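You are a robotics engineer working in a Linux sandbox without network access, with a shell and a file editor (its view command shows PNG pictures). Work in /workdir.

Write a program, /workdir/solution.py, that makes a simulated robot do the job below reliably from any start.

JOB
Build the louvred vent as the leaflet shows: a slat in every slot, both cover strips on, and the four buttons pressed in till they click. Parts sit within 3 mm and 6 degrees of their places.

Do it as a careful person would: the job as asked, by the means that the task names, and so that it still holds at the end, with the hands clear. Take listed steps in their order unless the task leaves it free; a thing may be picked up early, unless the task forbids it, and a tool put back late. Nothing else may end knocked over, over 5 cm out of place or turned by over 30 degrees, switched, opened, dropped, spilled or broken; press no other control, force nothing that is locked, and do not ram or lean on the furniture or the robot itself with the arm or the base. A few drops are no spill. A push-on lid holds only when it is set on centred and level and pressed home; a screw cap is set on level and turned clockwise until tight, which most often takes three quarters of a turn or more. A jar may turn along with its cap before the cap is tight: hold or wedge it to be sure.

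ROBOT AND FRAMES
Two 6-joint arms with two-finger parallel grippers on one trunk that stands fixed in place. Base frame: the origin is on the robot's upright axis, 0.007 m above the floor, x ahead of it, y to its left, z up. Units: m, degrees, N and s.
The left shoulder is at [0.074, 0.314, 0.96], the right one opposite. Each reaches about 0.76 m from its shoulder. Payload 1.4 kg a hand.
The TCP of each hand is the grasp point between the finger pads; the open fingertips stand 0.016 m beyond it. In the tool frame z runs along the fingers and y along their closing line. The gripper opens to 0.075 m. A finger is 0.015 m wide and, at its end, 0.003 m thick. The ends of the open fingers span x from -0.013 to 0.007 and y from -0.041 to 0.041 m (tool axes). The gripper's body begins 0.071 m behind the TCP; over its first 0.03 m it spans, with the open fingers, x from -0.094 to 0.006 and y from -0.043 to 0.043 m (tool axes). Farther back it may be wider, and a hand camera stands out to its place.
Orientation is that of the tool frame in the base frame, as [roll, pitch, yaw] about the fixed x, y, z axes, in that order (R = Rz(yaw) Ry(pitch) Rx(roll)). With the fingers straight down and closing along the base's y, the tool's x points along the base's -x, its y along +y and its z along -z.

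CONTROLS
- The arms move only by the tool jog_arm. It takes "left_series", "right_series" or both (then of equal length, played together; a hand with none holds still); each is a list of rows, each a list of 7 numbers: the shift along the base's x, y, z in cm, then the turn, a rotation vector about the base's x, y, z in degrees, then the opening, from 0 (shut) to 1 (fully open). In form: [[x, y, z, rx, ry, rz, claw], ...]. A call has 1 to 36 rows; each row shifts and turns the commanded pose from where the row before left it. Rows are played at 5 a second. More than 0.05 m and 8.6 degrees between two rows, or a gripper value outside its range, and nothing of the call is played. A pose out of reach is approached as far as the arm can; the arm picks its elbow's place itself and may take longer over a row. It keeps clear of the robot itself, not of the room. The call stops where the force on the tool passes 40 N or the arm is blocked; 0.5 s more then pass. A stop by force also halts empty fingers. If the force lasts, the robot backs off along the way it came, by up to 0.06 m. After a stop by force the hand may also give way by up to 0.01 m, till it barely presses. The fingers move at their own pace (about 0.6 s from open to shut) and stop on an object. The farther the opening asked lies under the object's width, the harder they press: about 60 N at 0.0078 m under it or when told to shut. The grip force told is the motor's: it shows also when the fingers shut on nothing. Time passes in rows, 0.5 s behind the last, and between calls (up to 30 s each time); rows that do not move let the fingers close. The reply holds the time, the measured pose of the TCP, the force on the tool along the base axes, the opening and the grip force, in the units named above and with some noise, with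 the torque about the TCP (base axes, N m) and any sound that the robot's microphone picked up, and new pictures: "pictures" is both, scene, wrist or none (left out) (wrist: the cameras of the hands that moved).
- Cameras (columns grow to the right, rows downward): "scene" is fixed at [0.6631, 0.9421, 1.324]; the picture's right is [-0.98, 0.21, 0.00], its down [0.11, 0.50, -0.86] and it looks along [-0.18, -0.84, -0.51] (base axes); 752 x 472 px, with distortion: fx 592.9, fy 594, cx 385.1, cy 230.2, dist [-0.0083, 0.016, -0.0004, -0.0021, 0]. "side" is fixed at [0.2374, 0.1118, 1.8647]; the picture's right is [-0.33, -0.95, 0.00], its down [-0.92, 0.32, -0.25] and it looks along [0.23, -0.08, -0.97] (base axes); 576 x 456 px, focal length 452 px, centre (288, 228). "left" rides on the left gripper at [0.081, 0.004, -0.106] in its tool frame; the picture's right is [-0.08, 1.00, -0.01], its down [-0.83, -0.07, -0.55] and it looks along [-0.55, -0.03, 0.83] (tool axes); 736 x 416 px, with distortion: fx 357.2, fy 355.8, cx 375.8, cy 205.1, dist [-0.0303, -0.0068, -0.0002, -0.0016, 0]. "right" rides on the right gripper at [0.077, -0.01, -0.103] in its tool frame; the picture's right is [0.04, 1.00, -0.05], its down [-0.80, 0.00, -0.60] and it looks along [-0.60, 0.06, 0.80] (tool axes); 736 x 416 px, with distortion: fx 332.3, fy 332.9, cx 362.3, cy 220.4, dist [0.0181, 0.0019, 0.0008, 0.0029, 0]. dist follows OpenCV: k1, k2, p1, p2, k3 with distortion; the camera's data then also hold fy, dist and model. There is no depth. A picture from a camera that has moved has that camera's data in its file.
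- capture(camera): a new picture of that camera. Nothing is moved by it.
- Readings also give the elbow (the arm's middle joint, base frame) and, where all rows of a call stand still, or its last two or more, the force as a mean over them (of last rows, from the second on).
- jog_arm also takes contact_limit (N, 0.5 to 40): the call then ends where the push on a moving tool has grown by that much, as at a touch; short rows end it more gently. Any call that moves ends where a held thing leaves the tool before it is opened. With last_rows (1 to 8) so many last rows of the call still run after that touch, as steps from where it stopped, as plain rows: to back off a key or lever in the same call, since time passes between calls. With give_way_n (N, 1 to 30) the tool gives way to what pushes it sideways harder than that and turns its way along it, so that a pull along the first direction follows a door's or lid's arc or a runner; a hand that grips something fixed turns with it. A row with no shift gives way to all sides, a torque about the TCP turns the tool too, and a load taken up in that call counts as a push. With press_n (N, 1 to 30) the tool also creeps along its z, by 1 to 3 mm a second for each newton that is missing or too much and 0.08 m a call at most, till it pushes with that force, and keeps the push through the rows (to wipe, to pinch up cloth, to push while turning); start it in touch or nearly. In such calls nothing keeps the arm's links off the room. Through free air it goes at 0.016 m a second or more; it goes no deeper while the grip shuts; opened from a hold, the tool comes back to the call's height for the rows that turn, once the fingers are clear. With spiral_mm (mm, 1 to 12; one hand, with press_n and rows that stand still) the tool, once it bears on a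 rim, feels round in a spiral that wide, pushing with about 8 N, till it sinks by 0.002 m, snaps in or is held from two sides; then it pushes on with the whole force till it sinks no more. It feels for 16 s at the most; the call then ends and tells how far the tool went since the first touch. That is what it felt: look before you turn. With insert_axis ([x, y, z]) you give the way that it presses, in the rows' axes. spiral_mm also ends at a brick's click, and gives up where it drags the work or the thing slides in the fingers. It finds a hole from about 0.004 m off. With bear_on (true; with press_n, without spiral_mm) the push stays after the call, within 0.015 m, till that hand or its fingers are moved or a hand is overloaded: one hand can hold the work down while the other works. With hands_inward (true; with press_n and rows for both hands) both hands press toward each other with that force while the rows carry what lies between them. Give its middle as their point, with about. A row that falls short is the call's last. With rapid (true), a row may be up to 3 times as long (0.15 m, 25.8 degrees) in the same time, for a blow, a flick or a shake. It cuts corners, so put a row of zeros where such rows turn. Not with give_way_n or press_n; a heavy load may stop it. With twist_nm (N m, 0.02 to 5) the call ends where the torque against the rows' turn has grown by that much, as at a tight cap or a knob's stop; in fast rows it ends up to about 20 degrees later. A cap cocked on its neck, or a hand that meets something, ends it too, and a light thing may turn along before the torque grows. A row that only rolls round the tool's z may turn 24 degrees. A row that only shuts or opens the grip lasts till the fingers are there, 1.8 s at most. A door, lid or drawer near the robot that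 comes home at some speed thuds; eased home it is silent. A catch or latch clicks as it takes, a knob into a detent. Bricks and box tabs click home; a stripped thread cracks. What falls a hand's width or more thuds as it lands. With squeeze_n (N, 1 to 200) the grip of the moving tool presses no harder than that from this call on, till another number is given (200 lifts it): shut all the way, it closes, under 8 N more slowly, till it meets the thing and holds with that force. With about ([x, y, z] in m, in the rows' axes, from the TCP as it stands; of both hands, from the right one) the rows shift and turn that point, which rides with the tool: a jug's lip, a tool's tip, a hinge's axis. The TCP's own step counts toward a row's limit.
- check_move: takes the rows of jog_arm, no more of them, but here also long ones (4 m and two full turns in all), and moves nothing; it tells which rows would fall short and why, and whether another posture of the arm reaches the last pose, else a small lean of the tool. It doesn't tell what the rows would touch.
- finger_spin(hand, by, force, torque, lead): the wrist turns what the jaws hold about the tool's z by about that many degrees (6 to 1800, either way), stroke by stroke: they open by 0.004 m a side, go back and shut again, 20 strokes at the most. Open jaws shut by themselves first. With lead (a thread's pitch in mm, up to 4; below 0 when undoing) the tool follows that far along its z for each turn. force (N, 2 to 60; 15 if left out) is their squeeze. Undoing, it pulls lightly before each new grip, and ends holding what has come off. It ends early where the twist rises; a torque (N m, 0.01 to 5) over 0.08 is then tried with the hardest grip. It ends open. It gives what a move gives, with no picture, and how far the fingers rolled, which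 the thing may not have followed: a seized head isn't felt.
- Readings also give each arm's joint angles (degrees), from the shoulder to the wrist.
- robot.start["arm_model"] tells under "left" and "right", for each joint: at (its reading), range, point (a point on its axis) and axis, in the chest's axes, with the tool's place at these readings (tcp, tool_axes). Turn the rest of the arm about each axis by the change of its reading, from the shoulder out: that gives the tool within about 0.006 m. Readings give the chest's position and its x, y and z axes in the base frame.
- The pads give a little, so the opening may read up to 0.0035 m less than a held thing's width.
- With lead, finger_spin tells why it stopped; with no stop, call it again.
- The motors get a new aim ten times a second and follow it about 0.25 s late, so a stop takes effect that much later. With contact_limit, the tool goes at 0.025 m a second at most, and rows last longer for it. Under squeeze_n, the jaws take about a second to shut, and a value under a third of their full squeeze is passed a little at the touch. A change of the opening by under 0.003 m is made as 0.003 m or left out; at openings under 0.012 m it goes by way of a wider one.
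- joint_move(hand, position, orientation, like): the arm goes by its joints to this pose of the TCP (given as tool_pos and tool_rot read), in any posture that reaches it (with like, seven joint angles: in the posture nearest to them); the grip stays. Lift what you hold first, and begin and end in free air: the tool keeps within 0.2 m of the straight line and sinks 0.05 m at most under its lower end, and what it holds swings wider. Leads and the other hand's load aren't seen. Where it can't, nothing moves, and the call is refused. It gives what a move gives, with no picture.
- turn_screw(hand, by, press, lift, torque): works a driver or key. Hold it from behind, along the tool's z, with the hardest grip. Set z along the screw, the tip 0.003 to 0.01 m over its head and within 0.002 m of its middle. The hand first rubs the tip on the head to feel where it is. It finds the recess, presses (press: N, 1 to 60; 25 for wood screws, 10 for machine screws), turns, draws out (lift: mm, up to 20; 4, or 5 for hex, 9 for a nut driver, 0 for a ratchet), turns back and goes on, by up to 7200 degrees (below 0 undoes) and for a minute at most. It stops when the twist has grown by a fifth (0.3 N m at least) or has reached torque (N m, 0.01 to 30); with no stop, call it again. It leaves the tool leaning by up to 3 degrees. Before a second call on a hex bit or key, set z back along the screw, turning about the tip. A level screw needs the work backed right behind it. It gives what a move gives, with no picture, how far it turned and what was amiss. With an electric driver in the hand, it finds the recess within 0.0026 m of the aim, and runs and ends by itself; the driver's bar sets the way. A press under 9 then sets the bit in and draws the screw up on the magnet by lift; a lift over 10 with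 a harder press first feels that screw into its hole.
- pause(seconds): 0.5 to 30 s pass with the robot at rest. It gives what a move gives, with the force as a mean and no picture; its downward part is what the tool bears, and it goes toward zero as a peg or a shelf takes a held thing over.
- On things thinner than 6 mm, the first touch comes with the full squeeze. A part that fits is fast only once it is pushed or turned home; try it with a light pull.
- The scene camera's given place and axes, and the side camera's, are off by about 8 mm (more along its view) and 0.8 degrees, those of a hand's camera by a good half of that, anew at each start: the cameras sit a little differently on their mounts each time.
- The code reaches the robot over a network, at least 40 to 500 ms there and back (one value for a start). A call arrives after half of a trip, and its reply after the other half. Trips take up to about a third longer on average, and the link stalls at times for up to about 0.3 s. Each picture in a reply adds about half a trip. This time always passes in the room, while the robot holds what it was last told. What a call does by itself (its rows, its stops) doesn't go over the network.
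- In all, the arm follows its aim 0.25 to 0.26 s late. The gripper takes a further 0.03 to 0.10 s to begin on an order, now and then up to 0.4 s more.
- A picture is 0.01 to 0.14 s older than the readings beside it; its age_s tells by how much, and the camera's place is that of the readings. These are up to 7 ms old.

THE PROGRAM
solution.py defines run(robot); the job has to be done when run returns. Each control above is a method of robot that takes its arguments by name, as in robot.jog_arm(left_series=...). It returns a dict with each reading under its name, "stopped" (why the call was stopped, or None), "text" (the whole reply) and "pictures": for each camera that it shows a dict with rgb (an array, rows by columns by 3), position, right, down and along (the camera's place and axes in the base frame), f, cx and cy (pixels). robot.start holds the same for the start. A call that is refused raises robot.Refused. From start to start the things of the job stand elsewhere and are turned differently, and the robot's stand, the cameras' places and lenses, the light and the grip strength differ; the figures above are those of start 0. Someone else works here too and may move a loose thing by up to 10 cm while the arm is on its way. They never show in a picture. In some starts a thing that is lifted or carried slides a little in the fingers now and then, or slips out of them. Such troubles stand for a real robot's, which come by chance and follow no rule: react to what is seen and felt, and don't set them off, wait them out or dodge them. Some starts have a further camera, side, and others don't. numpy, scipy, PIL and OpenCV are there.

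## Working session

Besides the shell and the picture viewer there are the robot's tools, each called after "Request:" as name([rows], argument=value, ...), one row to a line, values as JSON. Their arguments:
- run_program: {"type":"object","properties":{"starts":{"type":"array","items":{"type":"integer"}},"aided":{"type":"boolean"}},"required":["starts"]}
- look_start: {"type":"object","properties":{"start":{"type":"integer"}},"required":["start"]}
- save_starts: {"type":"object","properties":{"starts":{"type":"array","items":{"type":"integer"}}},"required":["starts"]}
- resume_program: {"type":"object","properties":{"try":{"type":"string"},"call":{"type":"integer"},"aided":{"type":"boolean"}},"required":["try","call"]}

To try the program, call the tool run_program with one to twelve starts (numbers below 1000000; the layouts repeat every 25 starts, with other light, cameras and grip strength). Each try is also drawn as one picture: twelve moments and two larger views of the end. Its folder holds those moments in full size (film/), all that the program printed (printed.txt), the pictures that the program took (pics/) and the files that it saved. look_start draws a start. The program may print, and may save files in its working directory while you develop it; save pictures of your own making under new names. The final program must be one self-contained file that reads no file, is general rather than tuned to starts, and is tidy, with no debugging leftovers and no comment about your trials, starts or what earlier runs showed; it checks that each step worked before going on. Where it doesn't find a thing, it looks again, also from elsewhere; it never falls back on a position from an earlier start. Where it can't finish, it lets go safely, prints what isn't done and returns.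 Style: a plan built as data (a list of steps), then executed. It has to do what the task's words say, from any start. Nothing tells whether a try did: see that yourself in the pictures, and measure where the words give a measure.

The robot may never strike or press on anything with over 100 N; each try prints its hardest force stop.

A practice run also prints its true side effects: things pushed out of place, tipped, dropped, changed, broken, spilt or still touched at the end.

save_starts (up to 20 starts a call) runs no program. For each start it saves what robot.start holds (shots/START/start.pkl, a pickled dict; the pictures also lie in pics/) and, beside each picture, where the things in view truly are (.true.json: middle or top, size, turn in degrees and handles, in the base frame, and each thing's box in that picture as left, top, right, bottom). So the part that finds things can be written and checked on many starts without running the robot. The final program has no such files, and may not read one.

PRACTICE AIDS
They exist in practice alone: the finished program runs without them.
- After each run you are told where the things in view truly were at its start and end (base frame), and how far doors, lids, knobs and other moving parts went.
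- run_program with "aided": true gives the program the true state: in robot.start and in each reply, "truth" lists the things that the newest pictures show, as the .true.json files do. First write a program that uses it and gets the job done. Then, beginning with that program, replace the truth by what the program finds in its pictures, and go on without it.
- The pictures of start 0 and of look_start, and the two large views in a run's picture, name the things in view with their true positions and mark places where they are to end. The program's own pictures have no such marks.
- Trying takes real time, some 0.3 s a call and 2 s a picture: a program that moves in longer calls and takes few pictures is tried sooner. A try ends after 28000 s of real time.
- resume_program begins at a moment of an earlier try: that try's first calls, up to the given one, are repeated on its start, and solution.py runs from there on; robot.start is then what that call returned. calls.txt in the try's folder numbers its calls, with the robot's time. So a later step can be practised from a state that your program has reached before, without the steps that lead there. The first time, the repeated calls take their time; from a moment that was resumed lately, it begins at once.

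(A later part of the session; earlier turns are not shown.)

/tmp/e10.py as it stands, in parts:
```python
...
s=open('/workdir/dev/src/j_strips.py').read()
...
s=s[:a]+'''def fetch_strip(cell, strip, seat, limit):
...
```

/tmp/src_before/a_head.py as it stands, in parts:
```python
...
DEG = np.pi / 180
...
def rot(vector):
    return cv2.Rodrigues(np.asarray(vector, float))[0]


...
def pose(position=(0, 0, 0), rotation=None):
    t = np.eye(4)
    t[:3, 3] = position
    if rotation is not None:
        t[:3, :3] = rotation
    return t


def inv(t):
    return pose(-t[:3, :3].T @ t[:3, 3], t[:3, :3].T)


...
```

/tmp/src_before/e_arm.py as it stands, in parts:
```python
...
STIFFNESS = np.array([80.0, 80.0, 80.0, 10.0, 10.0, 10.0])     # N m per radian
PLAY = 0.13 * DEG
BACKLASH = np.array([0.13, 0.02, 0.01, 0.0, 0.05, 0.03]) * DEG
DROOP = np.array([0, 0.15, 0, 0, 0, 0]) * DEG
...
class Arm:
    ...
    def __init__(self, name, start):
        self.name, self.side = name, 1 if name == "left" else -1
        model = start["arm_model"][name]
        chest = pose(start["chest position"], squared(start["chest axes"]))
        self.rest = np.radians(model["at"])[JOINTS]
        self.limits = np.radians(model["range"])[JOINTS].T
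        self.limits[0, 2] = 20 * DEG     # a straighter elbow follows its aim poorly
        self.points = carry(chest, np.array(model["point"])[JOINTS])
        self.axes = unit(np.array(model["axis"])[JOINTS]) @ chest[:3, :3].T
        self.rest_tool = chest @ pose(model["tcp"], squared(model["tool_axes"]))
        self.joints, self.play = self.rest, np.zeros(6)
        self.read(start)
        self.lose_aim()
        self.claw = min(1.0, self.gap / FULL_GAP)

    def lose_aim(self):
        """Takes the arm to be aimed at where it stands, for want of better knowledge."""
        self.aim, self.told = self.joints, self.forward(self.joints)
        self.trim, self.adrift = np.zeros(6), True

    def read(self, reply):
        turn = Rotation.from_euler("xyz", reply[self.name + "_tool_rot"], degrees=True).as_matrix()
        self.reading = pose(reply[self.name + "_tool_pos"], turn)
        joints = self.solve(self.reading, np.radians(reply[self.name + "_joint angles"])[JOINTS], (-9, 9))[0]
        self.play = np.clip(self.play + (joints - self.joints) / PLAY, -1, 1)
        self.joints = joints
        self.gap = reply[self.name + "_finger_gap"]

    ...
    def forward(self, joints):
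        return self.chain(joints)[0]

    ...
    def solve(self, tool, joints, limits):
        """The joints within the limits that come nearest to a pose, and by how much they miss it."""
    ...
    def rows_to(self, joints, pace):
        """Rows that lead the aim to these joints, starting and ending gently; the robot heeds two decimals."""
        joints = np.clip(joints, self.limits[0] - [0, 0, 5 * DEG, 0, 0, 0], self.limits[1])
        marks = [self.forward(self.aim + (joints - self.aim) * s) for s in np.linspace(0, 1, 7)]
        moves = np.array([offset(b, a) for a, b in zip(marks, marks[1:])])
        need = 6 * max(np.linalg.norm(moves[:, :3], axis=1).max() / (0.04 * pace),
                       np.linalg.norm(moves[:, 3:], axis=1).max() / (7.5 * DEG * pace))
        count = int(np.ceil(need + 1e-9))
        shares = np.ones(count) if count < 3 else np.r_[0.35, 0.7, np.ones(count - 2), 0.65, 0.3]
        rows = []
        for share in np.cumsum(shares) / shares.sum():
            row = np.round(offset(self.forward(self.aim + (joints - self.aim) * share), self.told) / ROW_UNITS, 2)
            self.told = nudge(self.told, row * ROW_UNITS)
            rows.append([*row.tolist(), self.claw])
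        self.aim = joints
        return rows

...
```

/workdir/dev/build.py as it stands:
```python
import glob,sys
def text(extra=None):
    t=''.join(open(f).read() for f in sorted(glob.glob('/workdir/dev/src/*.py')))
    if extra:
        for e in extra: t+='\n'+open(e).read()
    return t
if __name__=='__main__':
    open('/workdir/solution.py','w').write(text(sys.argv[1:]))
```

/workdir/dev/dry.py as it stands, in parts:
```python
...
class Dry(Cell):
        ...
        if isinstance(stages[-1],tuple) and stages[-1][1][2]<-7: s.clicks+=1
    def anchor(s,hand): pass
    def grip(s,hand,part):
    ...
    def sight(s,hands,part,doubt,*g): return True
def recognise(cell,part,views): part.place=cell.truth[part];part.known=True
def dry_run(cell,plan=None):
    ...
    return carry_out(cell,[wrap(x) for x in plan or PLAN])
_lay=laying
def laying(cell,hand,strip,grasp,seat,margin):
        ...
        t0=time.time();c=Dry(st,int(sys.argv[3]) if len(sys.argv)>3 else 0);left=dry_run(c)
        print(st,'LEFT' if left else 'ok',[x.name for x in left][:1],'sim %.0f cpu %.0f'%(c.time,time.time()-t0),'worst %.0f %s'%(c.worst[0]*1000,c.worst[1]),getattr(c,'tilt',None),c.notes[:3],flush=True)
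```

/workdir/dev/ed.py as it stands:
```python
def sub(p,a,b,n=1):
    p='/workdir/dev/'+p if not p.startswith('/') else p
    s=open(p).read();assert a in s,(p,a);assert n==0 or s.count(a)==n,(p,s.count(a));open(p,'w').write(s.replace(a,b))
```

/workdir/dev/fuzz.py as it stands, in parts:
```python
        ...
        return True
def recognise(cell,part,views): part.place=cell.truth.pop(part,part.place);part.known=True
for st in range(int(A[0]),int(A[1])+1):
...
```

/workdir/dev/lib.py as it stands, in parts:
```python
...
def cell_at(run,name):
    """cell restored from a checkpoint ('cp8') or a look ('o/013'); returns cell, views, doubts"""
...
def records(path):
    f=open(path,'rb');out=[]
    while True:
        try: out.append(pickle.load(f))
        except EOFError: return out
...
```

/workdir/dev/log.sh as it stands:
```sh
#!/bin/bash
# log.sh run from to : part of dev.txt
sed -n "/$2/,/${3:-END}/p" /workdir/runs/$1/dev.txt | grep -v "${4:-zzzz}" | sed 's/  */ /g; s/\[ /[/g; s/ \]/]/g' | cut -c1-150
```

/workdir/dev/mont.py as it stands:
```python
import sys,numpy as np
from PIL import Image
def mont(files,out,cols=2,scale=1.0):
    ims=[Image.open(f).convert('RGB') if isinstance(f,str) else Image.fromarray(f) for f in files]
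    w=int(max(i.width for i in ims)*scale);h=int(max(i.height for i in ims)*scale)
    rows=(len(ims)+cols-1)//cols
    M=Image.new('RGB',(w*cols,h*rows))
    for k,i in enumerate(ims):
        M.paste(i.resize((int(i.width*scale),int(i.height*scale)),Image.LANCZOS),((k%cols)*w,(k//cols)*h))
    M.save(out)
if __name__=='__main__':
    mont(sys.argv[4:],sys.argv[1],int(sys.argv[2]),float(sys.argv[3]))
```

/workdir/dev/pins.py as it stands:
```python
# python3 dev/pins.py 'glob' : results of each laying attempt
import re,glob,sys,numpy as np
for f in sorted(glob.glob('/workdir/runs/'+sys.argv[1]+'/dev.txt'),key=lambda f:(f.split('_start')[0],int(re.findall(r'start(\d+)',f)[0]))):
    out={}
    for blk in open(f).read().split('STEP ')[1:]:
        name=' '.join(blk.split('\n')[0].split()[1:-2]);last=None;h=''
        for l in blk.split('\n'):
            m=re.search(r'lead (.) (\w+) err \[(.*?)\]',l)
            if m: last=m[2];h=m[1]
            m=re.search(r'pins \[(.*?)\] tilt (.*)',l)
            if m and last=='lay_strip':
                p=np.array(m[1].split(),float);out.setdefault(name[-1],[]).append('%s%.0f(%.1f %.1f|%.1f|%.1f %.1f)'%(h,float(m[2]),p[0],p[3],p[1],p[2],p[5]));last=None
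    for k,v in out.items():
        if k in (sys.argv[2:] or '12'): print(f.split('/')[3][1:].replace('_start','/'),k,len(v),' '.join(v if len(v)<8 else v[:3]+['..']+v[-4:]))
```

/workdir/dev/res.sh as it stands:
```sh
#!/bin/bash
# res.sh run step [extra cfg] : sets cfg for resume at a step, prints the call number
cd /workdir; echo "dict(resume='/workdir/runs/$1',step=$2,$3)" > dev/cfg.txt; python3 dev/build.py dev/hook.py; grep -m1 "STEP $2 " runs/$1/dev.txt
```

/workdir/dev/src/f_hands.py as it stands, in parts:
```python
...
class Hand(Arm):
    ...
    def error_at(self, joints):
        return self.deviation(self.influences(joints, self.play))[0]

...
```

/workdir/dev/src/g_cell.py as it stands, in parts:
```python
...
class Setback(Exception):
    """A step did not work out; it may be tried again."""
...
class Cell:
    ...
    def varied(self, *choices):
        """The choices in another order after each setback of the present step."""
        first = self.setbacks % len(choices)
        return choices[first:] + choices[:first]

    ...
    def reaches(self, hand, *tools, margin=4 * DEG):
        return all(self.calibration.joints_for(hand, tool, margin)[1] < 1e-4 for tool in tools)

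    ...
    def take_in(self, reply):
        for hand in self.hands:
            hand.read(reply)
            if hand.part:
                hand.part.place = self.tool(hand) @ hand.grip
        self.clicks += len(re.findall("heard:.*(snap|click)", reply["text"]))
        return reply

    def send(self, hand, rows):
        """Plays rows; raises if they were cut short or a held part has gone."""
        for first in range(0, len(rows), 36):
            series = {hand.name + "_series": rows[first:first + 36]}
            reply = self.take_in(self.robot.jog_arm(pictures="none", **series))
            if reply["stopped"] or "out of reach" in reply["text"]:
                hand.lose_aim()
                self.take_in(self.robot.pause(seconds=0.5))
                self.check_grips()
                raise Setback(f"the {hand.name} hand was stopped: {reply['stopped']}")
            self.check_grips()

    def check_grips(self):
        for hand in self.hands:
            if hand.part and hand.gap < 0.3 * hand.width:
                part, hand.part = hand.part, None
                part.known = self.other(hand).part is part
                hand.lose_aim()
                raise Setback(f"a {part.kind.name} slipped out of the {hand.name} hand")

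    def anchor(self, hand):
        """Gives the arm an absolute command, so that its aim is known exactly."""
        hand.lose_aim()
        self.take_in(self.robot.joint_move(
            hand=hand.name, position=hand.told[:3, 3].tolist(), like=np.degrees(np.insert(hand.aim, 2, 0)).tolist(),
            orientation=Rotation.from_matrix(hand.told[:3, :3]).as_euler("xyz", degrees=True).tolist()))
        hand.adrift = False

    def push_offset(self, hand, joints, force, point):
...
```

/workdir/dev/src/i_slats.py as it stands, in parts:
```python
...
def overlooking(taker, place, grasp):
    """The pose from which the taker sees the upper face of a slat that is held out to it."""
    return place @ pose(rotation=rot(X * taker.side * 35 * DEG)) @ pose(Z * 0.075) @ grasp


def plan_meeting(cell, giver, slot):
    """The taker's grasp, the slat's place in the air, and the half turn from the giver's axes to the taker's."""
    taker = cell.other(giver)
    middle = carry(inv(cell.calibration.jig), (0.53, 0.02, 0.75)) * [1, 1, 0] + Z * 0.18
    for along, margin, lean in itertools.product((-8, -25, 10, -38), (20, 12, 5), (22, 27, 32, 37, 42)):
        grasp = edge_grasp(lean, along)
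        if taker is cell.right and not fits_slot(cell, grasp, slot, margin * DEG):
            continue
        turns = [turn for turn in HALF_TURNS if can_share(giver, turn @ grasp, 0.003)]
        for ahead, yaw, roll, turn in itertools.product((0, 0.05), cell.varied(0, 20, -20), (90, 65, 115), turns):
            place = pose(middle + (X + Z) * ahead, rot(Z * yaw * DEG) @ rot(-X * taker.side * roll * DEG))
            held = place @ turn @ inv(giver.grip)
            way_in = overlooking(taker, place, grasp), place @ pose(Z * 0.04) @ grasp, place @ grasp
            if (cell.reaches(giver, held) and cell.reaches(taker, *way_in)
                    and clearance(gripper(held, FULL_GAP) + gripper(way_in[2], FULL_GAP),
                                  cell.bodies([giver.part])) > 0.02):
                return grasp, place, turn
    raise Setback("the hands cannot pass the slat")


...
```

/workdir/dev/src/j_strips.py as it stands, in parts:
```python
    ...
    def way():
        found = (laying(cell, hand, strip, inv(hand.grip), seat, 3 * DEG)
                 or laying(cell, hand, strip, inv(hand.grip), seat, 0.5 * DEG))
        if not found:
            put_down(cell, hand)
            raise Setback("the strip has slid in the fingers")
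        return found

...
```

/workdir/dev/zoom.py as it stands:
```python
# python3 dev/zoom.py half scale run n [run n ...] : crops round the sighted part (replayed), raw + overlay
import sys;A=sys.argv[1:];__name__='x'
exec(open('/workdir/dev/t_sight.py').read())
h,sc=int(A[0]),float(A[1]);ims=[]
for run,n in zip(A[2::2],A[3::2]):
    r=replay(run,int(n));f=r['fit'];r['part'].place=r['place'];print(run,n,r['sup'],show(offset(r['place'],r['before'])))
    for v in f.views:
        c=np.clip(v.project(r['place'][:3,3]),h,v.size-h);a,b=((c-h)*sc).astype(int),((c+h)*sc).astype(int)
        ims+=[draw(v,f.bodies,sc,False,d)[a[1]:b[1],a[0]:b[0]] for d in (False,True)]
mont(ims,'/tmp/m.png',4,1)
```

Request:
run_program(starts=[28,20,17], aided=true)

```text
start 28: the program ran to its end; ended at 1155 s after 492 calls; force stops 0; side effects: none; picture: runs/027_start28/film.png
truly, at the start (base frame, m): louvre slat middle [0.538, 0.421, 0.782], turned 94.0 degrees; louvre slat middle [0.541, 0.389, 0.782], turned 94.0 degrees; louvre slat middle [0.543, 0.357, 0.782], turned 94.0 degrees; louvre slat middle [0.546, 0.325, 0.782], turned 94.0 degrees; louvre slat middle [0.548, 0.293, 0.782], turned 94.0 degrees; louvre slat middle [0.551, 0.261, 0.782], turned 94.0 degrees; louvre slat middle [0.553, 0.229, 0.782], turned 94.0 degrees; cover strip middle [0.589, -0.136, 0.768], turned -178.0 degrees; cover strip middle [0.567, -0.207, 0.768], turned -174.0 degrees; beech button middle [0.511, -0.31, 0.774], turned -23.0 degrees; beech button middle [0.56, -0.306, 0.774], turned 89.0 degrees; beech button middle [0.61, -0.302, 0.774], turned 57.0 degrees; beech button middle [0.66, -0.298, 0.774], turned 18.0 degrees
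truly, at the end (base frame, m): louvre slat middle [0.561, 0.144, 0.777], turned 95.0 degrees; louvre slat middle [0.563, 0.112, 0.777], turned 95.0 degrees; louvre slat middle [0.566, 0.08, 0.777], turned -85.0 degrees; louvre slat middle [0.568, 0.048, 0.777], turned -85.0 degrees; louvre slat middle [0.57, 0.016, 0.777], turned -85.0 degrees; louvre slat middle [0.573, -0.016, 0.777], turned -85.0 degrees; louvre slat middle [0.576, -0.048, 0.777], turned -85.0 degrees; cover strip middle [0.65, 0.055, 0.802], turned -85.0 degrees; cover strip middle [0.486, 0.042, 0.802], turned -86.0 degrees; beech button middle [0.511, -0.31, 0.774], turned -23.0 degrees; beech button middle [0.56, -0.306, 0.774], turned 89.0 degrees; beech button middle [0.61, -0.302, 0.774], turned 57.0 degrees; beech button middle [0.66, -0.298, 0.774], turned 18.0 degrees; louvre frame middle [0.568, 0.048, 0.78], turned -85.0 degrees; louvre jig board middle [0.558, 0.047, 0.756], turned -86.0 degrees; green t-shirt middle [0.717, 0.06, 0.698], its own corners (two of the hem, then the upper outer ends) [[0.371, -0.217, 0.698], [0.332, 0.279, 0.698], [0.871, 0.435, 0.697], [0.927, -0.287, 0.697]], the middle of its top edge [1.029, 0.084, 0.698], 100% lying open
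slat 1: a slat slipped out of the left hand
slat 2: a slat slipped out of the left hand
slat 3: a slat slipped out of the left hand
slat 4: a slat slipped out of the left hand
slat 5: a slat slipped out of the left hand
slat 6: a slat slipped out of the left hand
slat 7: a slat slipped out of the left hand
slat 7: the right hand was held up
slat 7: the right hand was held up
slat 7: the right hand was held up
cover strip 1: a strip slipped out of the right hand
cover strip 2: a strip slipped out of the right hand
LEFT []

start 20: the program ran to its end; ended at 1064 s after 465 calls; force stops 0; side effects: none; picture: runs/027_start20/film.png
truly, at the start (base frame, m): louvre slat middle [0.539, 0.398, 0.787], turned 96.0 degrees; louvre slat middle [0.543, 0.366, 0.787], turned 96.0 degrees; louvre slat middle [0.546, 0.334, 0.787], turned 96.0 degrees; louvre slat middle [0.549, 0.302, 0.787], turned 96.0 degrees; louvre slat middle [0.553, 0.271, 0.787], turned 96.0 degrees; louvre slat middle [0.556, 0.239, 0.787], turned 96.0 degrees; louvre slat middle [0.56, 0.207, 0.787], turned 96.0 degrees; cover strip middle [0.586, -0.19, 0.773], turned -178.0 degrees; cover strip middle [0.594, -0.264, 0.773], turned 174.0 degrees; beech button middle [0.532, -0.333, 0.779], turned -156.0 degrees; beech button middle [0.582, -0.328, 0.779], turned 2.0 degrees; beech button middle [0.631, -0.322, 0.779], turned -5.0 degrees; beech button middle [0.681, -0.317, 0.779], turned 29.0 degrees
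truly, at the end (base frame, m): louvre slat middle [0.569, 0.121, 0.782], turned -84.0 degrees; louvre slat middle [0.573, 0.09, 0.782], turned -84.0 degrees; louvre slat middle [0.576, 0.058, 0.782], turned 96.0 degrees; louvre slat middle [0.58, 0.026, 0.782], turned -84.0 degrees; louvre slat middle [0.583, -0.006, 0.782], turned -84.0 degrees; louvre slat middle [0.587, -0.038, 0.782], turned -84.0 degrees; louvre slat middle [0.589, -0.07, 0.782], turned -84.0 degrees; cover strip middle [0.661, 0.035, 0.807], turned -84.0 degrees; cover strip middle [0.498, 0.017, 0.807], turned -84.0 degrees; beech button middle [0.532, -0.333, 0.779], turned -156.0 degrees; beech button middle [0.582, -0.328, 0.779], turned 2.0 degrees; beech button middle [0.631, -0.322, 0.779], turned -5.0 degrees; beech button middle [0.681, -0.317, 0.779], turned 29.0 degrees; louvre frame middle [0.579, 0.026, 0.785], turned -84.0 degrees; louvre jig board middle [0.569, 0.025, 0.761], turned -84.0 degrees; louvre leaflet middle [0.901, -0.011, 0.873], turned -82.0 degrees
slat 1: a slat slipped out of the left hand
slat 2: a slat slipped out of the left hand
slat 3: a slat slipped out of the left hand
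slat 4: a slat slipped out of the left hand
slat 5: a slat slipped out of the left hand
slat 6: a slat slipped out of the left hand
slat 7: a slat slipped out of the left hand
cover strip 1: a strip slipped out of the right hand
cover strip 2: a strip slipped out of the right hand
LEFT []

start 17: the program ran to its end; ended at 1055 s after 440 calls; force stops 0; side effects: none; picture: runs/027_start17/film.png
truly, at the start (base frame, m): louvre slat middle [0.558, 0.414, 0.779], turned -89.0 degrees; louvre slat middle [0.558, 0.382, 0.779], turned 91.0 degrees; louvre slat middle [0.559, 0.35, 0.779], turned 91.0 degrees; louvre slat middle [0.559, 0.318, 0.779], turned 91.0 degrees; louvre slat middle [0.56, 0.286, 0.779], turned 91.0 degrees; louvre slat middle [0.56, 0.254, 0.779], turned 91.0 degrees; louvre slat middle [0.561, 0.222, 0.779], turned 91.0 degrees; cover strip middle [0.542, -0.179, 0.765], turned 173.0 degrees; cover strip middle [0.559, -0.244, 0.765], turned 168.0 degrees; beech button middle [0.484, -0.313, 0.772], turned -133.0 degrees; beech button middle [0.534, -0.312, 0.772], turned 103.0 degrees; beech button middle [0.584, -0.312, 0.772], turned -38.0 degrees; beech button middle [0.634, -0.311, 0.772], turned -146.0 degrees
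truly, at the end (base frame, m): louvre slat middle [0.563, 0.136, 0.774], turned 91.0 degrees; louvre slat middle [0.563, 0.104, 0.774], turned -89.0 degrees; louvre slat middle [0.563, 0.072, 0.774], turned -89.0 degrees; louvre slat middle [0.564, 0.04, 0.774], turned -89.0 degrees; louvre slat middle [0.565, 0.008, 0.774], turned -89.0 degrees; louvre slat middle [0.565, -0.024, 0.774], turned -89.0 degrees; louvre slat middle [0.566, -0.056, 0.774], turned -89.0 degrees; cover strip middle [0.646, 0.042, 0.799], turned 91.0 degrees; cover strip middle [0.482, 0.039, 0.799], turned -89.0 degrees; beech button middle [0.484, -0.313, 0.772], turned -133.0 degrees; beech button middle [0.534, -0.312, 0.772], turned 103.0 degrees; beech button middle [0.584, -0.312, 0.772], turned -38.0 degrees; beech button middle [0.634, -0.311, 0.772], turned -146.0 degrees; louvre frame middle [0.564, 0.04, 0.777], turned -89.0 degrees; louvre jig board middle [0.554, 0.04, 0.753], turned -89.0 degrees; louvre leaflet middle [0.888, 0.007, 0.865], turned -92.0 degrees
slat 1: a slat slipped out of the left hand
slat 2: a slat slipped out of the left hand
slat 3: a slat slipped out of the left hand
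slat 4: a slat slipped out of the left hand
slat 5: a slat slipped out of the left hand
slat 6: a slat slipped out of the left hand
slat 7: a slat slipped out of the left hand
cover strip 1: a strip slipped out of the left hand
cover strip 2: a strip slipped out of the right hand
LEFT []
```

```bash
cd /workdir && python3 dev/pins.py '027*' 1; for r in 28 20 17; do echo $r; grep "recognise slat\|recognise strip" runs/027_start$r/dev.txt | sed 's/  */ /g; s/.*views to//' | tr '\n' ';'; echo; done; dev/log.sh 027_start28 "STEP 8 " "STEP 9 " "settle\|look" | head -50
```

```text
27/17 1 2 l16(0.4 0.6|-0.2|4.6 4.5) l1(0.6 0.7|0.1|0.5 0.5)
27/20 1 2 l16(0.4 0.5|0.2|4.7 4.6) l1(0.7 0.7|0.2|0.3 0.5)
27/28 1 2 l12(0.2 0.4|0.4|3.9 3.7) l0(0.4 0.3|0.3|0.5 0.6)
28
 15 True [ -21. -254. 13.] [ 0. 0. -89.]; 15 True [ 7. -185. 13.] [ 0. 0. 88.]; 19 True [ -5. 182. 27.] [ 0. -0. -0.]; 28 True [ -0. 214. 27.] [-0. -0. -0.]; 37 True [ -3. 246. 27.] [-0. 0. 0.]; 46 True [ -3. 278. 27.] [-0. 0. -0.]; 55 True [ -6. 310. 34.] [ 2. -7. 1.]; 64 True [ -1. 333. 23.] [ 10. -121. -123.]; 73 True [ -3. 374. 27.] [-0. 0. -0.]; 78 True [-138. 1. 21.] [ 90. 155. 1.]; 87 True [ 6. -185. 13.] [-0. 0. 88.]; 91 True [-136. -3. 5.] [-0. -0. 0.]; 99 True [ -24. -254. 13.] [ 0. -0. 91.];
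20
 15 True [ -15. -215. 13.] [ 0. -0. 86.]; 15 True [ -16. -290. 13.] [ 0. -0. 78.]; 19 True [ -4. 182. 27.] [ 0. 0. -0.]; 28 True [ -2. 214. 27.] [-0. 0. -0.]; 37 True [ -2. 246. 27.] [-0. -0. -0.]; 46 True [ -1. 278. 27.] [-0. -0. -0.]; 55 True [ -1. 292. 23.] [ 0. -127. -127.]; 64 True [ 0. 342. 27.] [ 0. 0. -0.]; 73 True [ -2. 374. 27.] [-0. 0. -0.]; 82 True [ -19. -217. 13.] [-0. 0. 86.]; 86 True [-137. -1. 5.] [ 0. -1. -0.]; 94 True [ -18. -290. 13.] [ 0. 0. -103.];
17
 15 True [ -25. -219. 13.] [ 0. -1. 83.]; 15 True [ -8. -284. 13.] [-0. 0. 77.]; 19 True [ 3. 182. 27.] [-0. 0. -0.]; 28 True [ -2. 214. 27.] [-0. 0. -0.]; 37 True [ -5. 246. 27.] [-0. 0. -0.]; 46 True [ -4. 278. 27.] [-0. 0. 0.]; 55 True [ -1. 310. 27.] [-0. 0. -0.]; 64 True [ -1. 342. 27.] [-0. 0. 0.]; 73 True [ -1. 375. 27.] [ 0. -0. 0.]; 82 True [ -26. -218. 13.] [-0. -0. 82.]; 90 True [ -11. -284. 13.] [-0. 0. 77.];
[319 709s] STEP 8 slat 7 ck 15
[321 716s] slat [(133, 0.83)] moved [-0.04 -0.35 -0.3 0.35 0.05 0.05] sd [1.49 0.19 1.26]
[322 719s] lead l take err [-1.9 1.7 -0. -0.2 0. 0.4] gap 23.7
[325 723s] grip left None 6.0
[326 725s] CHAOS drop slat
[328 728s] TROUBLE Setback('a slat slipped out of the left hand')
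[328 728s] STEP 8 slat 7 ck 16
[332 737s] TRUTH slat [-3. 374. 27.] yaw 94.0 tilt 0 off 310
[336 749s] recognise slat 3 views to 73 True [-3. 374. 27.] [-0. 0. -0.]
[338 755s] slat [(130, 0.83)] moved [-0.05 0.02 -0.35 0.37 0.06 0.15] sd [1.49 0.19 1.26]
[339 758s] lead l take err [-1.4 1.6 -1.7 -0.1 0.2 0.2] gap 24.0
[341 760s] grip left None 6.0
[347 777s] slat [(105, 0.76), (93, 0.79)] moved [-1.37 0.27 1.55 -0.83 0.51 -0.29] sd [0.53 0.56 0.21]
[348 784s] lead r hand_over err [44.6 -38. -25. -7.4 5.4 3.7] gap 29.7
[350 789s] TROUBLE Setback('the right hand was held up')
[350 789s] STEP 8 slat 7 ck 17
[353 804s] TROUBLE Setback('the right hand was held up')
[353 804s] STEP 8 slat 7 ck 18
[355 809s] TROUBLE Setback('the right hand was held up')
[355 809s] STEP 8 slat 7 ck 19
[358 821s] lead l put_down err [-2.3 1.6 -1.5 0.3 0.4 0.1] gap 6.0
[363 836s] TRUTH slat [-138. 2. 21.] yaw 34.0 tilt 0 off 138
[367 842s] recognise slat 3 views to 78 True [-138. 1. 21.] [90. 155. 1.]
[370 857s] slat [(142, 0.72)] moved [-0.22 -0.15 -0.4 -1.82 0.04 0.2] sd [0.7 1.21 0.99]
[371 861s] lead l take err [-3. 0.2 -1.9 0.2 0.1 -0.2] gap 24.0
[375 866s] grip left None 6.0
[381 885s] slat [(105, 0.75), (115, 0.8)] moved [-0.47 0.31 0.22 -0.63 0.51 -0.37] sd [0.54 0.54 0.2]
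[382 893s] lead r hand_over err [-0. -0. -2.6 -0.2 0.8 -0.] gap 29.7
[384 895s] grip right None 6.0
[390 909s] slat [(142, 0.71), (124, 0.8)] moved [0.85 -0.62 -0.03 -0.29 -0.5 -0.34] sd [0.25 0.22 0.18]
[391 912s] lead r insert_slat err [-0. -0. 1. -0.4 0.2 -0.2] gap 6.0
[392 920s] lead r insert_slat err [-0.2 0.9 -1.5 0.1 0.1 -0.] gap 6.0
[394 920s] slat [(41, 0.78), (83, 0.82)] moved [-0.16 -0.03 0.04 -0.43 0.01 -0.35] sd [0.45 0.29 0.26]
[399 927s] slat [(44, 0.87), (115, 0.75)] moved [-0.05 -0. 0.04 0.07 0.02 0.03] sd [0.49 0.17 0.21]
[399 927s] STEP 9 cover strip 1 ck 20
```

```bash
cd /workdir && ls runs/027_start28/ runs/027_start28/film; sed -n '/^ *34[4-9] /,/^ *358 /p' runs/027_start28/calls.txt | cut -c1-260 | head -20; grep -A14 "\[341 " runs/027_start28/dev.txt | cut -c1-200; python3 dev/mont.py /tmp/m.png 2 0.9 runs/027_start28/o/075l.jpg runs/027_start28/o/075r.jpg runs/027_start28/o/080l.jpg runs/027_start28/o/080r.jpg
```

```text
runs/027_start28/:
calls.txt
ck1.pkl
ck10.pkl
ck11.pkl
ck12.pkl
ck13.pkl
ck14.pkl
ck15.pkl
ck16.pkl
ck17.pkl
ck18.pkl
ck19.pkl
ck2.pkl
ck20.pkl
ck21.pkl
ck22.pkl
ck23.pkl
ck3.pkl
ck4.pkl
ck5.pkl
ck6.pkl
ck7.pkl
ck8.pkl
ck9.pkl
cov.pkl
cp0.pkl
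cp1.pkl
cp10.pkl
cp2.pkl
cp3.pkl
cp4.pkl
cp5.pkl
cp6.pkl
cp7.pkl
cp8.pkl
cp9.pkl
cp_end.pkl
dev.txt
film
film.png
leads.pkl
o
pics
printed.txt
solution.py
start.pkl

runs/027_start28/film:
00_0s.png
01_36s.png
02_85s.png
03_129s.png
04_196s.png
05_285s.png
06_357s.png
07_498s.png
08_692s.png
09_862s.png
10_1011s.png
11_1155s.png
344 775.9 s jog_arm
345 776.8 s jog_arm
346 776.9 s capture
347 777.1 s capture
348 784.0 s jog_arm
349 786.9 s jog_arm
350 788.7 s jog_arm
351 796.6 s jog_arm
352 800.1 s jog_arm
353 803.5 s jog_arm
354 806.2 s jog_arm
355 809.0 s jog_arm
356 813.5 s jog_arm
357 818.7 s jog_arm
358 821.2 s jog_arm
[341 760s]  grip left None 6.0
[347 777s]  look 75 left 1095 0.71 [-0.33 -0.05  0.36  0.05  0.06  0.12]
[347 777s]  look 75 right 969 0.76 [-0.84 -2.41  7.7   0.19 -1.07 -0.08]
[347 777s]     slat [(105, 0.76), (93, 0.79)] moved [-1.37  0.27  1.55 -0.83  0.51 -0.29] sd [0.53 0.56 0.21]
[348 784s]  lead r hand_over err [ 44.6 -38.  -25.   -7.4   5.4   3.7] gap 29.7
[350 789s] TROUBLE Setback('the right hand was held up')
[350 789s] STEP 8 slat 7 ck 17
[353 804s] TROUBLE Setback('the right hand was held up')
[353 804s] STEP 8 slat 7 ck 18
[355 809s] TROUBLE Setback('the right hand was held up')
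[355 809s] STEP 8 slat 7 ck 19
[358 821s]  lead l put_down err [-2.3  1.6 -1.5  0.3  0.4  0.1] gap 6.0
[363 836s]  look 76 right 1409 0.77 [-0.21 -0.21 -0.53 -0.17 -0.07 -0.05]
[363 836s]     TRUTH slat [-138.    2.   21.] yaw 34.0 tilt 0 off 138
[365 838s]  look 77 right 1390 0.75 [-0.39 -0.06 -0.24 -0.13 -0.15  0.08]
```

View /tmp/m.png

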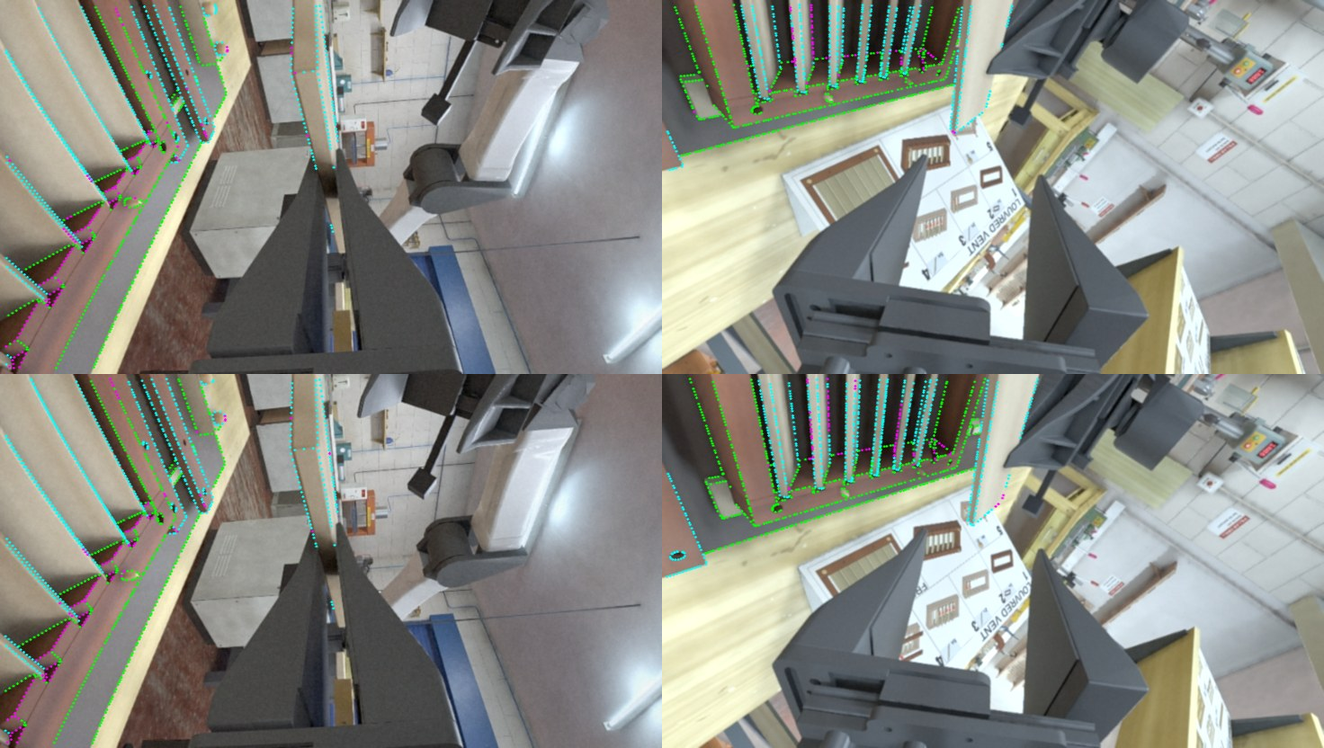

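```bash
cd /workdir && cat > /tmp/j.py <<'EOF'
exec(open('/workdir/dev/lib.py').read())
run='027_start28'
for n in ['o/057','o/066','o/067','o/069','ck15','ck16','o/074','o/075','ck17','ck18','ck19','o/076','o/080']:
    c,_,_=cell_at(run,n);h=c.right;print(n,np.degrees(h.joints).round(1),'aim-q',np.degrees(h.aim-h.joints).round(1),'err',np.degrees(h.error_at(h.joints)).round(1),h.adrift)
for r in records(f'/workdir/runs/{run}/leads.pkl'):
    if r['by']=='hand_over': print(r['t'],r['h'],np.degrees(r['q']).round(1),np.degrees(r['goal']).round(1))
EOF
python3 /tmp/j.py
```

```text
o/057 [ 16.6  20.2 101.7   6.2  62.6  54.9] aim-q [ 0.2  0.3 -0.2 -0.  -0.2  0. ] err [ 0.3 -2.   2.4 -2.2  1.1  2.7] False
o/066 [-20.6   1.1 103.1  70.5  87.  -22.9] aim-q [ 0.1 -0.1 -0.   0.4  0.3  0.1] err [-0.7 -2.   1.6 -1.8  0.1  1.8] False
o/067 [27.4 61.7 53.1 25.9 66.2 38. ] aim-q [ 0.3  1.  -1.6  0.7  0.3  0.1] err [ 0.3 -2.6  5.  -4.1  1.2  2.7] False
o/069 [28.  58.7 54.  24.5 68.1 39.7] aim-q [ 0.1 -0.8  0.2  0.1  0.  -0.1] err [ 0.6 -2.5  4.8 -3.9  1.2  2.7] False
ck15 [28.  58.7 54.  24.5 68.1 39.7] aim-q [ 0.1 -0.8  0.2  0.1  0.  -0.1] err [ 0.6 -2.5  4.8 -3.9  1.2  2.7] False
ck16 [28.1 58.6 54.2 24.5 68.1 39.7] aim-q [ 0.  -0.7  0.   0.1  0.  -0.1] err [ 0.5 -2.4  4.8 -3.9  1.2  2.7] False
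o/074 [-20.2   1.4 102.8  70.5  87.  -22.3] aim-q [-0.3 -0.4  0.3  0.4  0.3 -0.5] err [-0.7 -1.9  1.6 -1.8  0.1  1.8] False
o/075 [11.1 65.3 17.1 68.9 34.5 13.4] aim-q [ 0.4 -0.7  3.4 -1.1 -0.3 -0. ] err [ 0.1 -3.6  8.8 -6.3  0.9  2.6] False
ck17 [ 6.2 96.5  6.  48.4  8.9 43.6] aim-q [-0.3 -6.9 14.8 -7.4 -0.2 -0.1] err [-0.1  4.5 -8.5  2.7  0.9  2.5] False
ck18 [16.1 74.8  9.9 82.6 57.9 41.3] aim-q [-0.1 -2.9  5.1 -2.3 -0.5 -0.3] err [-0.3  4.5 -8.5  2.6  0.7  2.6] False
ck19 [12.7 76.5  8.5 82.6 46.7 27.6] aim-q [-0.2 -3.3  6.5 -3.1 -0.3 -0.5] err [-0.3  4.5 -8.5  2.5  0.8  2.7] False
o/076 [42.2 48.1 49.3 72.7 88.8 -4.8] aim-q [ 0.1  0.6 -1.4  0.8  0.1  0.1] err [ 0.7 -2.2  4.1 -3.6  0.9  3.2] False
o/080 [11.6 63.1 23.9 66.2 34.9 13.4] aim-q [ 0.1  2.4 -4.1  1.8 -0.6 -0. ] err [-0.2 -4.1  8.6 -6.   0.9  2.7] False
153.3 right [ 19.9  48.5 113.1 -70.4  56.2  89.5] [ 19.8  48.5 112.9 -70.5  56.   89.7]
253.5 right [ 19.8  47.1 113.8 -68.6  56.4  88. ] [ 19.8  47.  113.6 -68.7  56.4  88.2]
355.5 right [ 19.6  47.8 113.1 -70.   55.9  89.4] [ 19.8  47.8 113.1 -70.1  56.1  89.3]
454.4 right [ 19.5  48.6 111.7 -69.   54.8  89.1] [ 19.5  48.1 112.  -68.9  54.9  89.2]
557.7 right [ 19.8  48.  112.  -68.1  55.2  88.3] [ 19.7  47.7 112.3 -68.1  55.1  88.2]
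672.1 right [ 18.4  37.5  95.5 -11.2  47.2  54.2] [ 18.3  37.3  95.4 -11.   47.4  54.4]
784.0 right [ 9.9 89.9  8.  43.5 10.1 43.5] [ 13.7  63.1  75.7 -45.5  14.8  86.6]
892.6 right [ 14.1  62.5  77.2 -46.   15.6  86.6] [ 14.1  62.4  77.2 -47.1  15.6  87.1]
```

```bash
cd /workdir && cat > /tmp/e13.py <<'EOF'
exec(open('/workdir/dev/ed.py').read())
sub('src/e_arm.py','''        self.limits[0, 2] = 20 * DEG     # a straighter elbow follows its aim poorly''','''        self.limits[0, 2] = STRAIGHT + 13 * DEG     # a straighter elbow follows its aim poorly''')
sub('src/e_arm.py','''PLAY = 0.13 * DEG
''','''STRAIGHT = 14 * DEG     # the elbow's reading at full stretch
PLAY = 0.13 * DEG
''')
sub('src/e_arm.py','[0, 0, 5 * DEG, 0, 0, 0]','[0, 0, 3 * DEG, 0, 0, 0]')
sub('src/g_cell.py','''        """Gives the arm an absolute command, so that its aim is known exactly."""
        hand.lose_aim()
        self.take_in(self.robot.joint_move(
            hand=hand.name, position=hand.told[:3, 3].tolist(), like=np.degrees(np.insert(hand.aim, 2, 0)).tolist(),
            orientation=Rotation.from_matrix(hand.told[:3, :3]).as_euler("xyz", degrees=True).tolist()))
        hand.adrift = False
''','''        """Gives the arm an absolute command, so that its aim is known exactly and its elbow bends the right way."""
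        aim, _ = hand.solve(hand.reading, np.clip(hand.joints, *hand.limits), hand.limits)
        told = hand.forward(aim)
        self.take_in(self.robot.joint_move(
            hand=hand.name, position=told[:3, 3].tolist(), like=np.degrees(np.insert(aim, 2, 0)).tolist(),
            orientation=Rotation.from_matrix(told[:3, :3]).as_euler("xyz", degrees=True).tolist()))
        hand.aim, hand.told, hand.adrift = aim, told, False
''')
sub('src/g_cell.py','''                raise Setback(f"the {hand.name} hand was stopped: {reply['stopped']}")
            self.check_grips()
''','''                raise Setback(f"the {hand.name} hand was stopped: {reply['stopped'] or 'out of reach'}")
            self.check_grips()
        if hand.joints[2] < STRAIGHT:
            self.anchor(hand)
''')
sub('src/i_slats.py','''        for ahead, yaw, roll, turn in itertools.product((0, 0.05), cell.varied(0, 20, -20), (90, 65, 115), turns):
            place = pose(middle + (X + Z) * ahead, rot(Z * yaw * DEG) @ rot(-X * taker.side * roll * DEG))
            held = place @ turn @ inv(giver.grip)
            way_in = overlooking(taker, place, grasp), place @ pose(Z * 0.04) @ grasp, place @ grasp
            if (cell.reaches(giver, held) and cell.reaches(taker, *way_in)
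''','''        for spare, place, turn in itertools.product((14 * DEG, 4 * DEG), places, turns):
            held = place @ turn @ inv(giver.grip)
            way_in = overlooking(taker, place, grasp), place @ pose(Z * 0.04) @ grasp, place @ grasp
            if (cell.reaches(giver, held) and cell.reaches(taker, *way_in, margin=spare)
''')
sub('src/i_slats.py','''    for along, margin, lean in itertools.product((-8''','''    places = [pose(middle + (X + Z) * ahead, rot(Z * yaw * DEG) @ rot(-X * taker.side * roll * DEG))
              for ahead in (0, 0.05) for yaw in cell.varied(0, 20, -20) for roll in (90, 65, 115)]
    for along, margin, lean in itertools.product((-8''')
sub('dry.py','''    def anchor(s,hand): pass''','''    def anchor(s,hand): s.notes.append('anchor')''')
sub('dry.py','''_lay=laying''','''_pm=plan_meeting
def plan_meeting(cell,giver,slot):
    r=_pm(cell,giver,slot);cell.meets=getattr(cell,'meets',set())|{'%.0f/%.0f/%.0f/%.0f'%(np.degrees(np.arcsin(r[0][0,2])),r[1][2,3]*100,np.degrees(np.arcsin(r[1][1,0])),np.degrees(np.arccos(r[1][2,2])))};return r
_lay=laying''')
sub('dry.py',"c.notes[:3],","c.notes[:3],*sorted(c.meets),")
EOF
python3 /tmp/e13.py; export OMP_NUM_THREADS=1 OPENBLAS_NUM_THREADS=1; (python3 dev/dry.py 0 12 1 > /tmp/da.txt 2>&1 &); python3 dev/dry.py 13 24 1 > /tmp/db.txt 2>&1; sleep 30; cat /tmp/da.txt /tmp/db.txt | sed 's/sim [0-9]* cpu [0-9]* //' | cut -c1-190;  dev/res.sh 027_start28 8 "ck='ck17',until=9"
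```

```text
0 ok [] worst 2 button 3 set_button ('l', 8, -94, 38) [] 22/18/0/90 27/18/0/90
1 ok [] worst 3 button 3 set_button ('r', 28, -38, 35) [] 22/18/0/90 27/18/0/90
2 ok [] worst 2 button 1 set_button ('r', 16, -38, 26) [] 22/18/0/90
3 ok [] worst 5 cover strip 1 take ('r', 28, -71, 39) [] 22/18/0/90 27/18/0/90 32/18/0/90
4 ok [] worst 3 button 1 set_button ('r', 16, -70, 39) [] 22/18/0/90
5 ok [] worst 4 button 3 set_button ('r', 20, -40, 39) [] 22/18/0/90
6 ok [] worst 3 button 1 set_button ('r', 16, -69, 41) [] 22/18/0/90
7 ok [] worst 3 button 1 set_button ('r', 24, -35, 22) [] 22/18/0/90
8 ok [] worst 3 button 1 set_button ('r', 24, -39, 40) [] 22/18/0/90
9 ok [] worst 3 button 1 set_button ('r', 24, -36, 25) [] 22/18/0/90
10 ok [] worst 5 button 4 set_button ('r', 12, -36, 32) [] 22/18/20/90
11 ok [] worst 3 button 3 set_button ('r', 28, -37, 32) [] 22/18/0/90
13 ok [] worst 3 button 1 set_button ('r', 16, -71, 39) [] 22/18/20/90
14 ok [] worst 3 button 1 set_button ('r', 16, -37, 27) [] 22/18/0/90
15 ok [] worst 3 button 1 set_button ('r', 20, -42, 38) [] 22/18/0/90
16 ok [] worst 3 button 3 set_button ('r', 12, -39, 37) [] 22/18/0/90
17 ok [] worst 2 button 1 set_button ('l', 16, -95, 39) [] 22/18/0/90 27/18/0/90
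18 ok [] worst 2 button 1 set_button ('r', 12, -36, 40) [] 22/18/0/90
19 ok [] worst 3 button 3 set_button ('r', 12, -67, 39) [] 22/18/0/90
20 ok [] worst 5 button 2 set_button ('r', 28, -67, 33) [] 22/18/0/90 27/18/0/90
21 ok [] worst 3 button 1 set_button ('r', 12, -72, 39) [] 22/18/0/90
22 ok [] worst 4 button 3 set_button ('r', 8, -33, 28) [] 22/18/0/90
23 ok [] worst 2 button 1 set_button ('r', 12, -37, 38) [] 22/18/0/90
24 ok [] worst 3 button 3 set_button ('r', 24, -38, 29) [] 22/18/0/90
[319 709s] STEP 8 slat 7 ck 15
```

Request:
resume_program(try="027_start28", call=350)

```text
start 28: the program ran to its end; ended at 859 s after 28 calls; force stops 0; side effects: none; picture: runs/028_start28/film.png
truly, at the start (base frame, m): louvre slat middle [0.538, 0.421, 0.782], turned 94.0 degrees; louvre slat middle [0.541, 0.389, 0.782], turned 94.0 degrees; louvre slat middle [0.543, 0.357, 0.782], turned 94.0 degrees; louvre slat middle [0.546, 0.325, 0.782], turned 94.0 degrees; louvre slat middle [0.548, 0.293, 0.782], turned 94.0 degrees; louvre slat middle [0.551, 0.261, 0.782], turned 94.0 degrees; louvre slat middle [0.553, 0.229, 0.782], turned 94.0 degrees; cover strip middle [0.589, -0.136, 0.768], turned -178.0 degrees; cover strip middle [0.567, -0.207, 0.768], turned -174.0 degrees; beech button middle [0.511, -0.31, 0.774], turned -23.0 degrees; beech button middle [0.56, -0.306, 0.774], turned 89.0 degrees; beech button middle [0.61, -0.302, 0.774], turned 57.0 degrees; beech button middle [0.66, -0.298, 0.774], turned 18.0 degrees
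truly, at the end (base frame, m): louvre slat middle [0.561, 0.144, 0.777], turned -86.0 degrees; louvre slat middle [0.563, 0.112, 0.777], turned 94.0 degrees; louvre slat middle [0.566, 0.08, 0.777], turned -86.0 degrees; louvre slat middle [0.568, 0.048, 0.777], turned -86.0 degrees; louvre slat middle [0.57, 0.016, 0.777], turned -86.0 degrees; louvre slat middle [0.573, -0.016, 0.777], turned -86.0 degrees; louvre slat middle [0.576, -0.048, 0.777], turned -86.0 degrees; cover strip middle [0.589, -0.136, 0.768], turned -178.0 degrees; cover strip middle [0.567, -0.207, 0.768], turned -174.0 degrees; beech button middle [0.511, -0.31, 0.774], turned -23.0 degrees; beech button middle [0.56, -0.306, 0.774], turned 89.0 degrees; beech button middle [0.61, -0.302, 0.774], turned 57.0 degrees; beech button middle [0.66, -0.298, 0.774], turned 18.0 degrees; louvre frame middle [0.568, 0.048, 0.78], turned -86.0 degrees; louvre jig board middle [0.558, 0.047, 0.756], turned -86.0 degrees; green t-shirt middle [0.717, 0.06, 0.698], its own corners (two of the hem, then the upper outer ends) [[0.371, -0.217, 0.698], [0.332, 0.279, 0.698], [0.871, 0.435, 0.697], [0.927, -0.287, 0.697]], the middle of its top edge [1.029, 0.084, 0.698], 100% lying open
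slat 7: the right hand was held up
LEFT []
```

```bash
cd /workdir && cat > /tmp/e14.py <<'EOF'
exec(open('/workdir/dev/ed.py').read())
sub('dry.py','part.place=cell.truth[part];','part.place=cell.truth.pop(part,part.place);')
EOF
python3 /tmp/e14.py
python3 dev/zoom.py 45 3.2 026_start17 100 026_start20 89 026_start20 103 026_start17 95 026_start20 93
```

```text
026_start17 100 [(29, 0.57)] [-0.27  0.09 -0.37 -0.04 -0.2  -0.01]
026_start20 89 [(28, 0.39)] [ 0.09  0.07  0.04  0.04 -0.01  0.02]
026_start20 103 [(11, 0.29), (25, 0.68)] [-0.16  0.06  0.2  -0.15  0.62 -0.  ]
026_start17 95 [(18, 0.61)] [-0.    0.02  0.01 -0.02  0.    0.  ]
026_start20 93 [(31, 0.82)] [ 0.09  0.26 -0.05 -0.15 -0.04  0.01]
```

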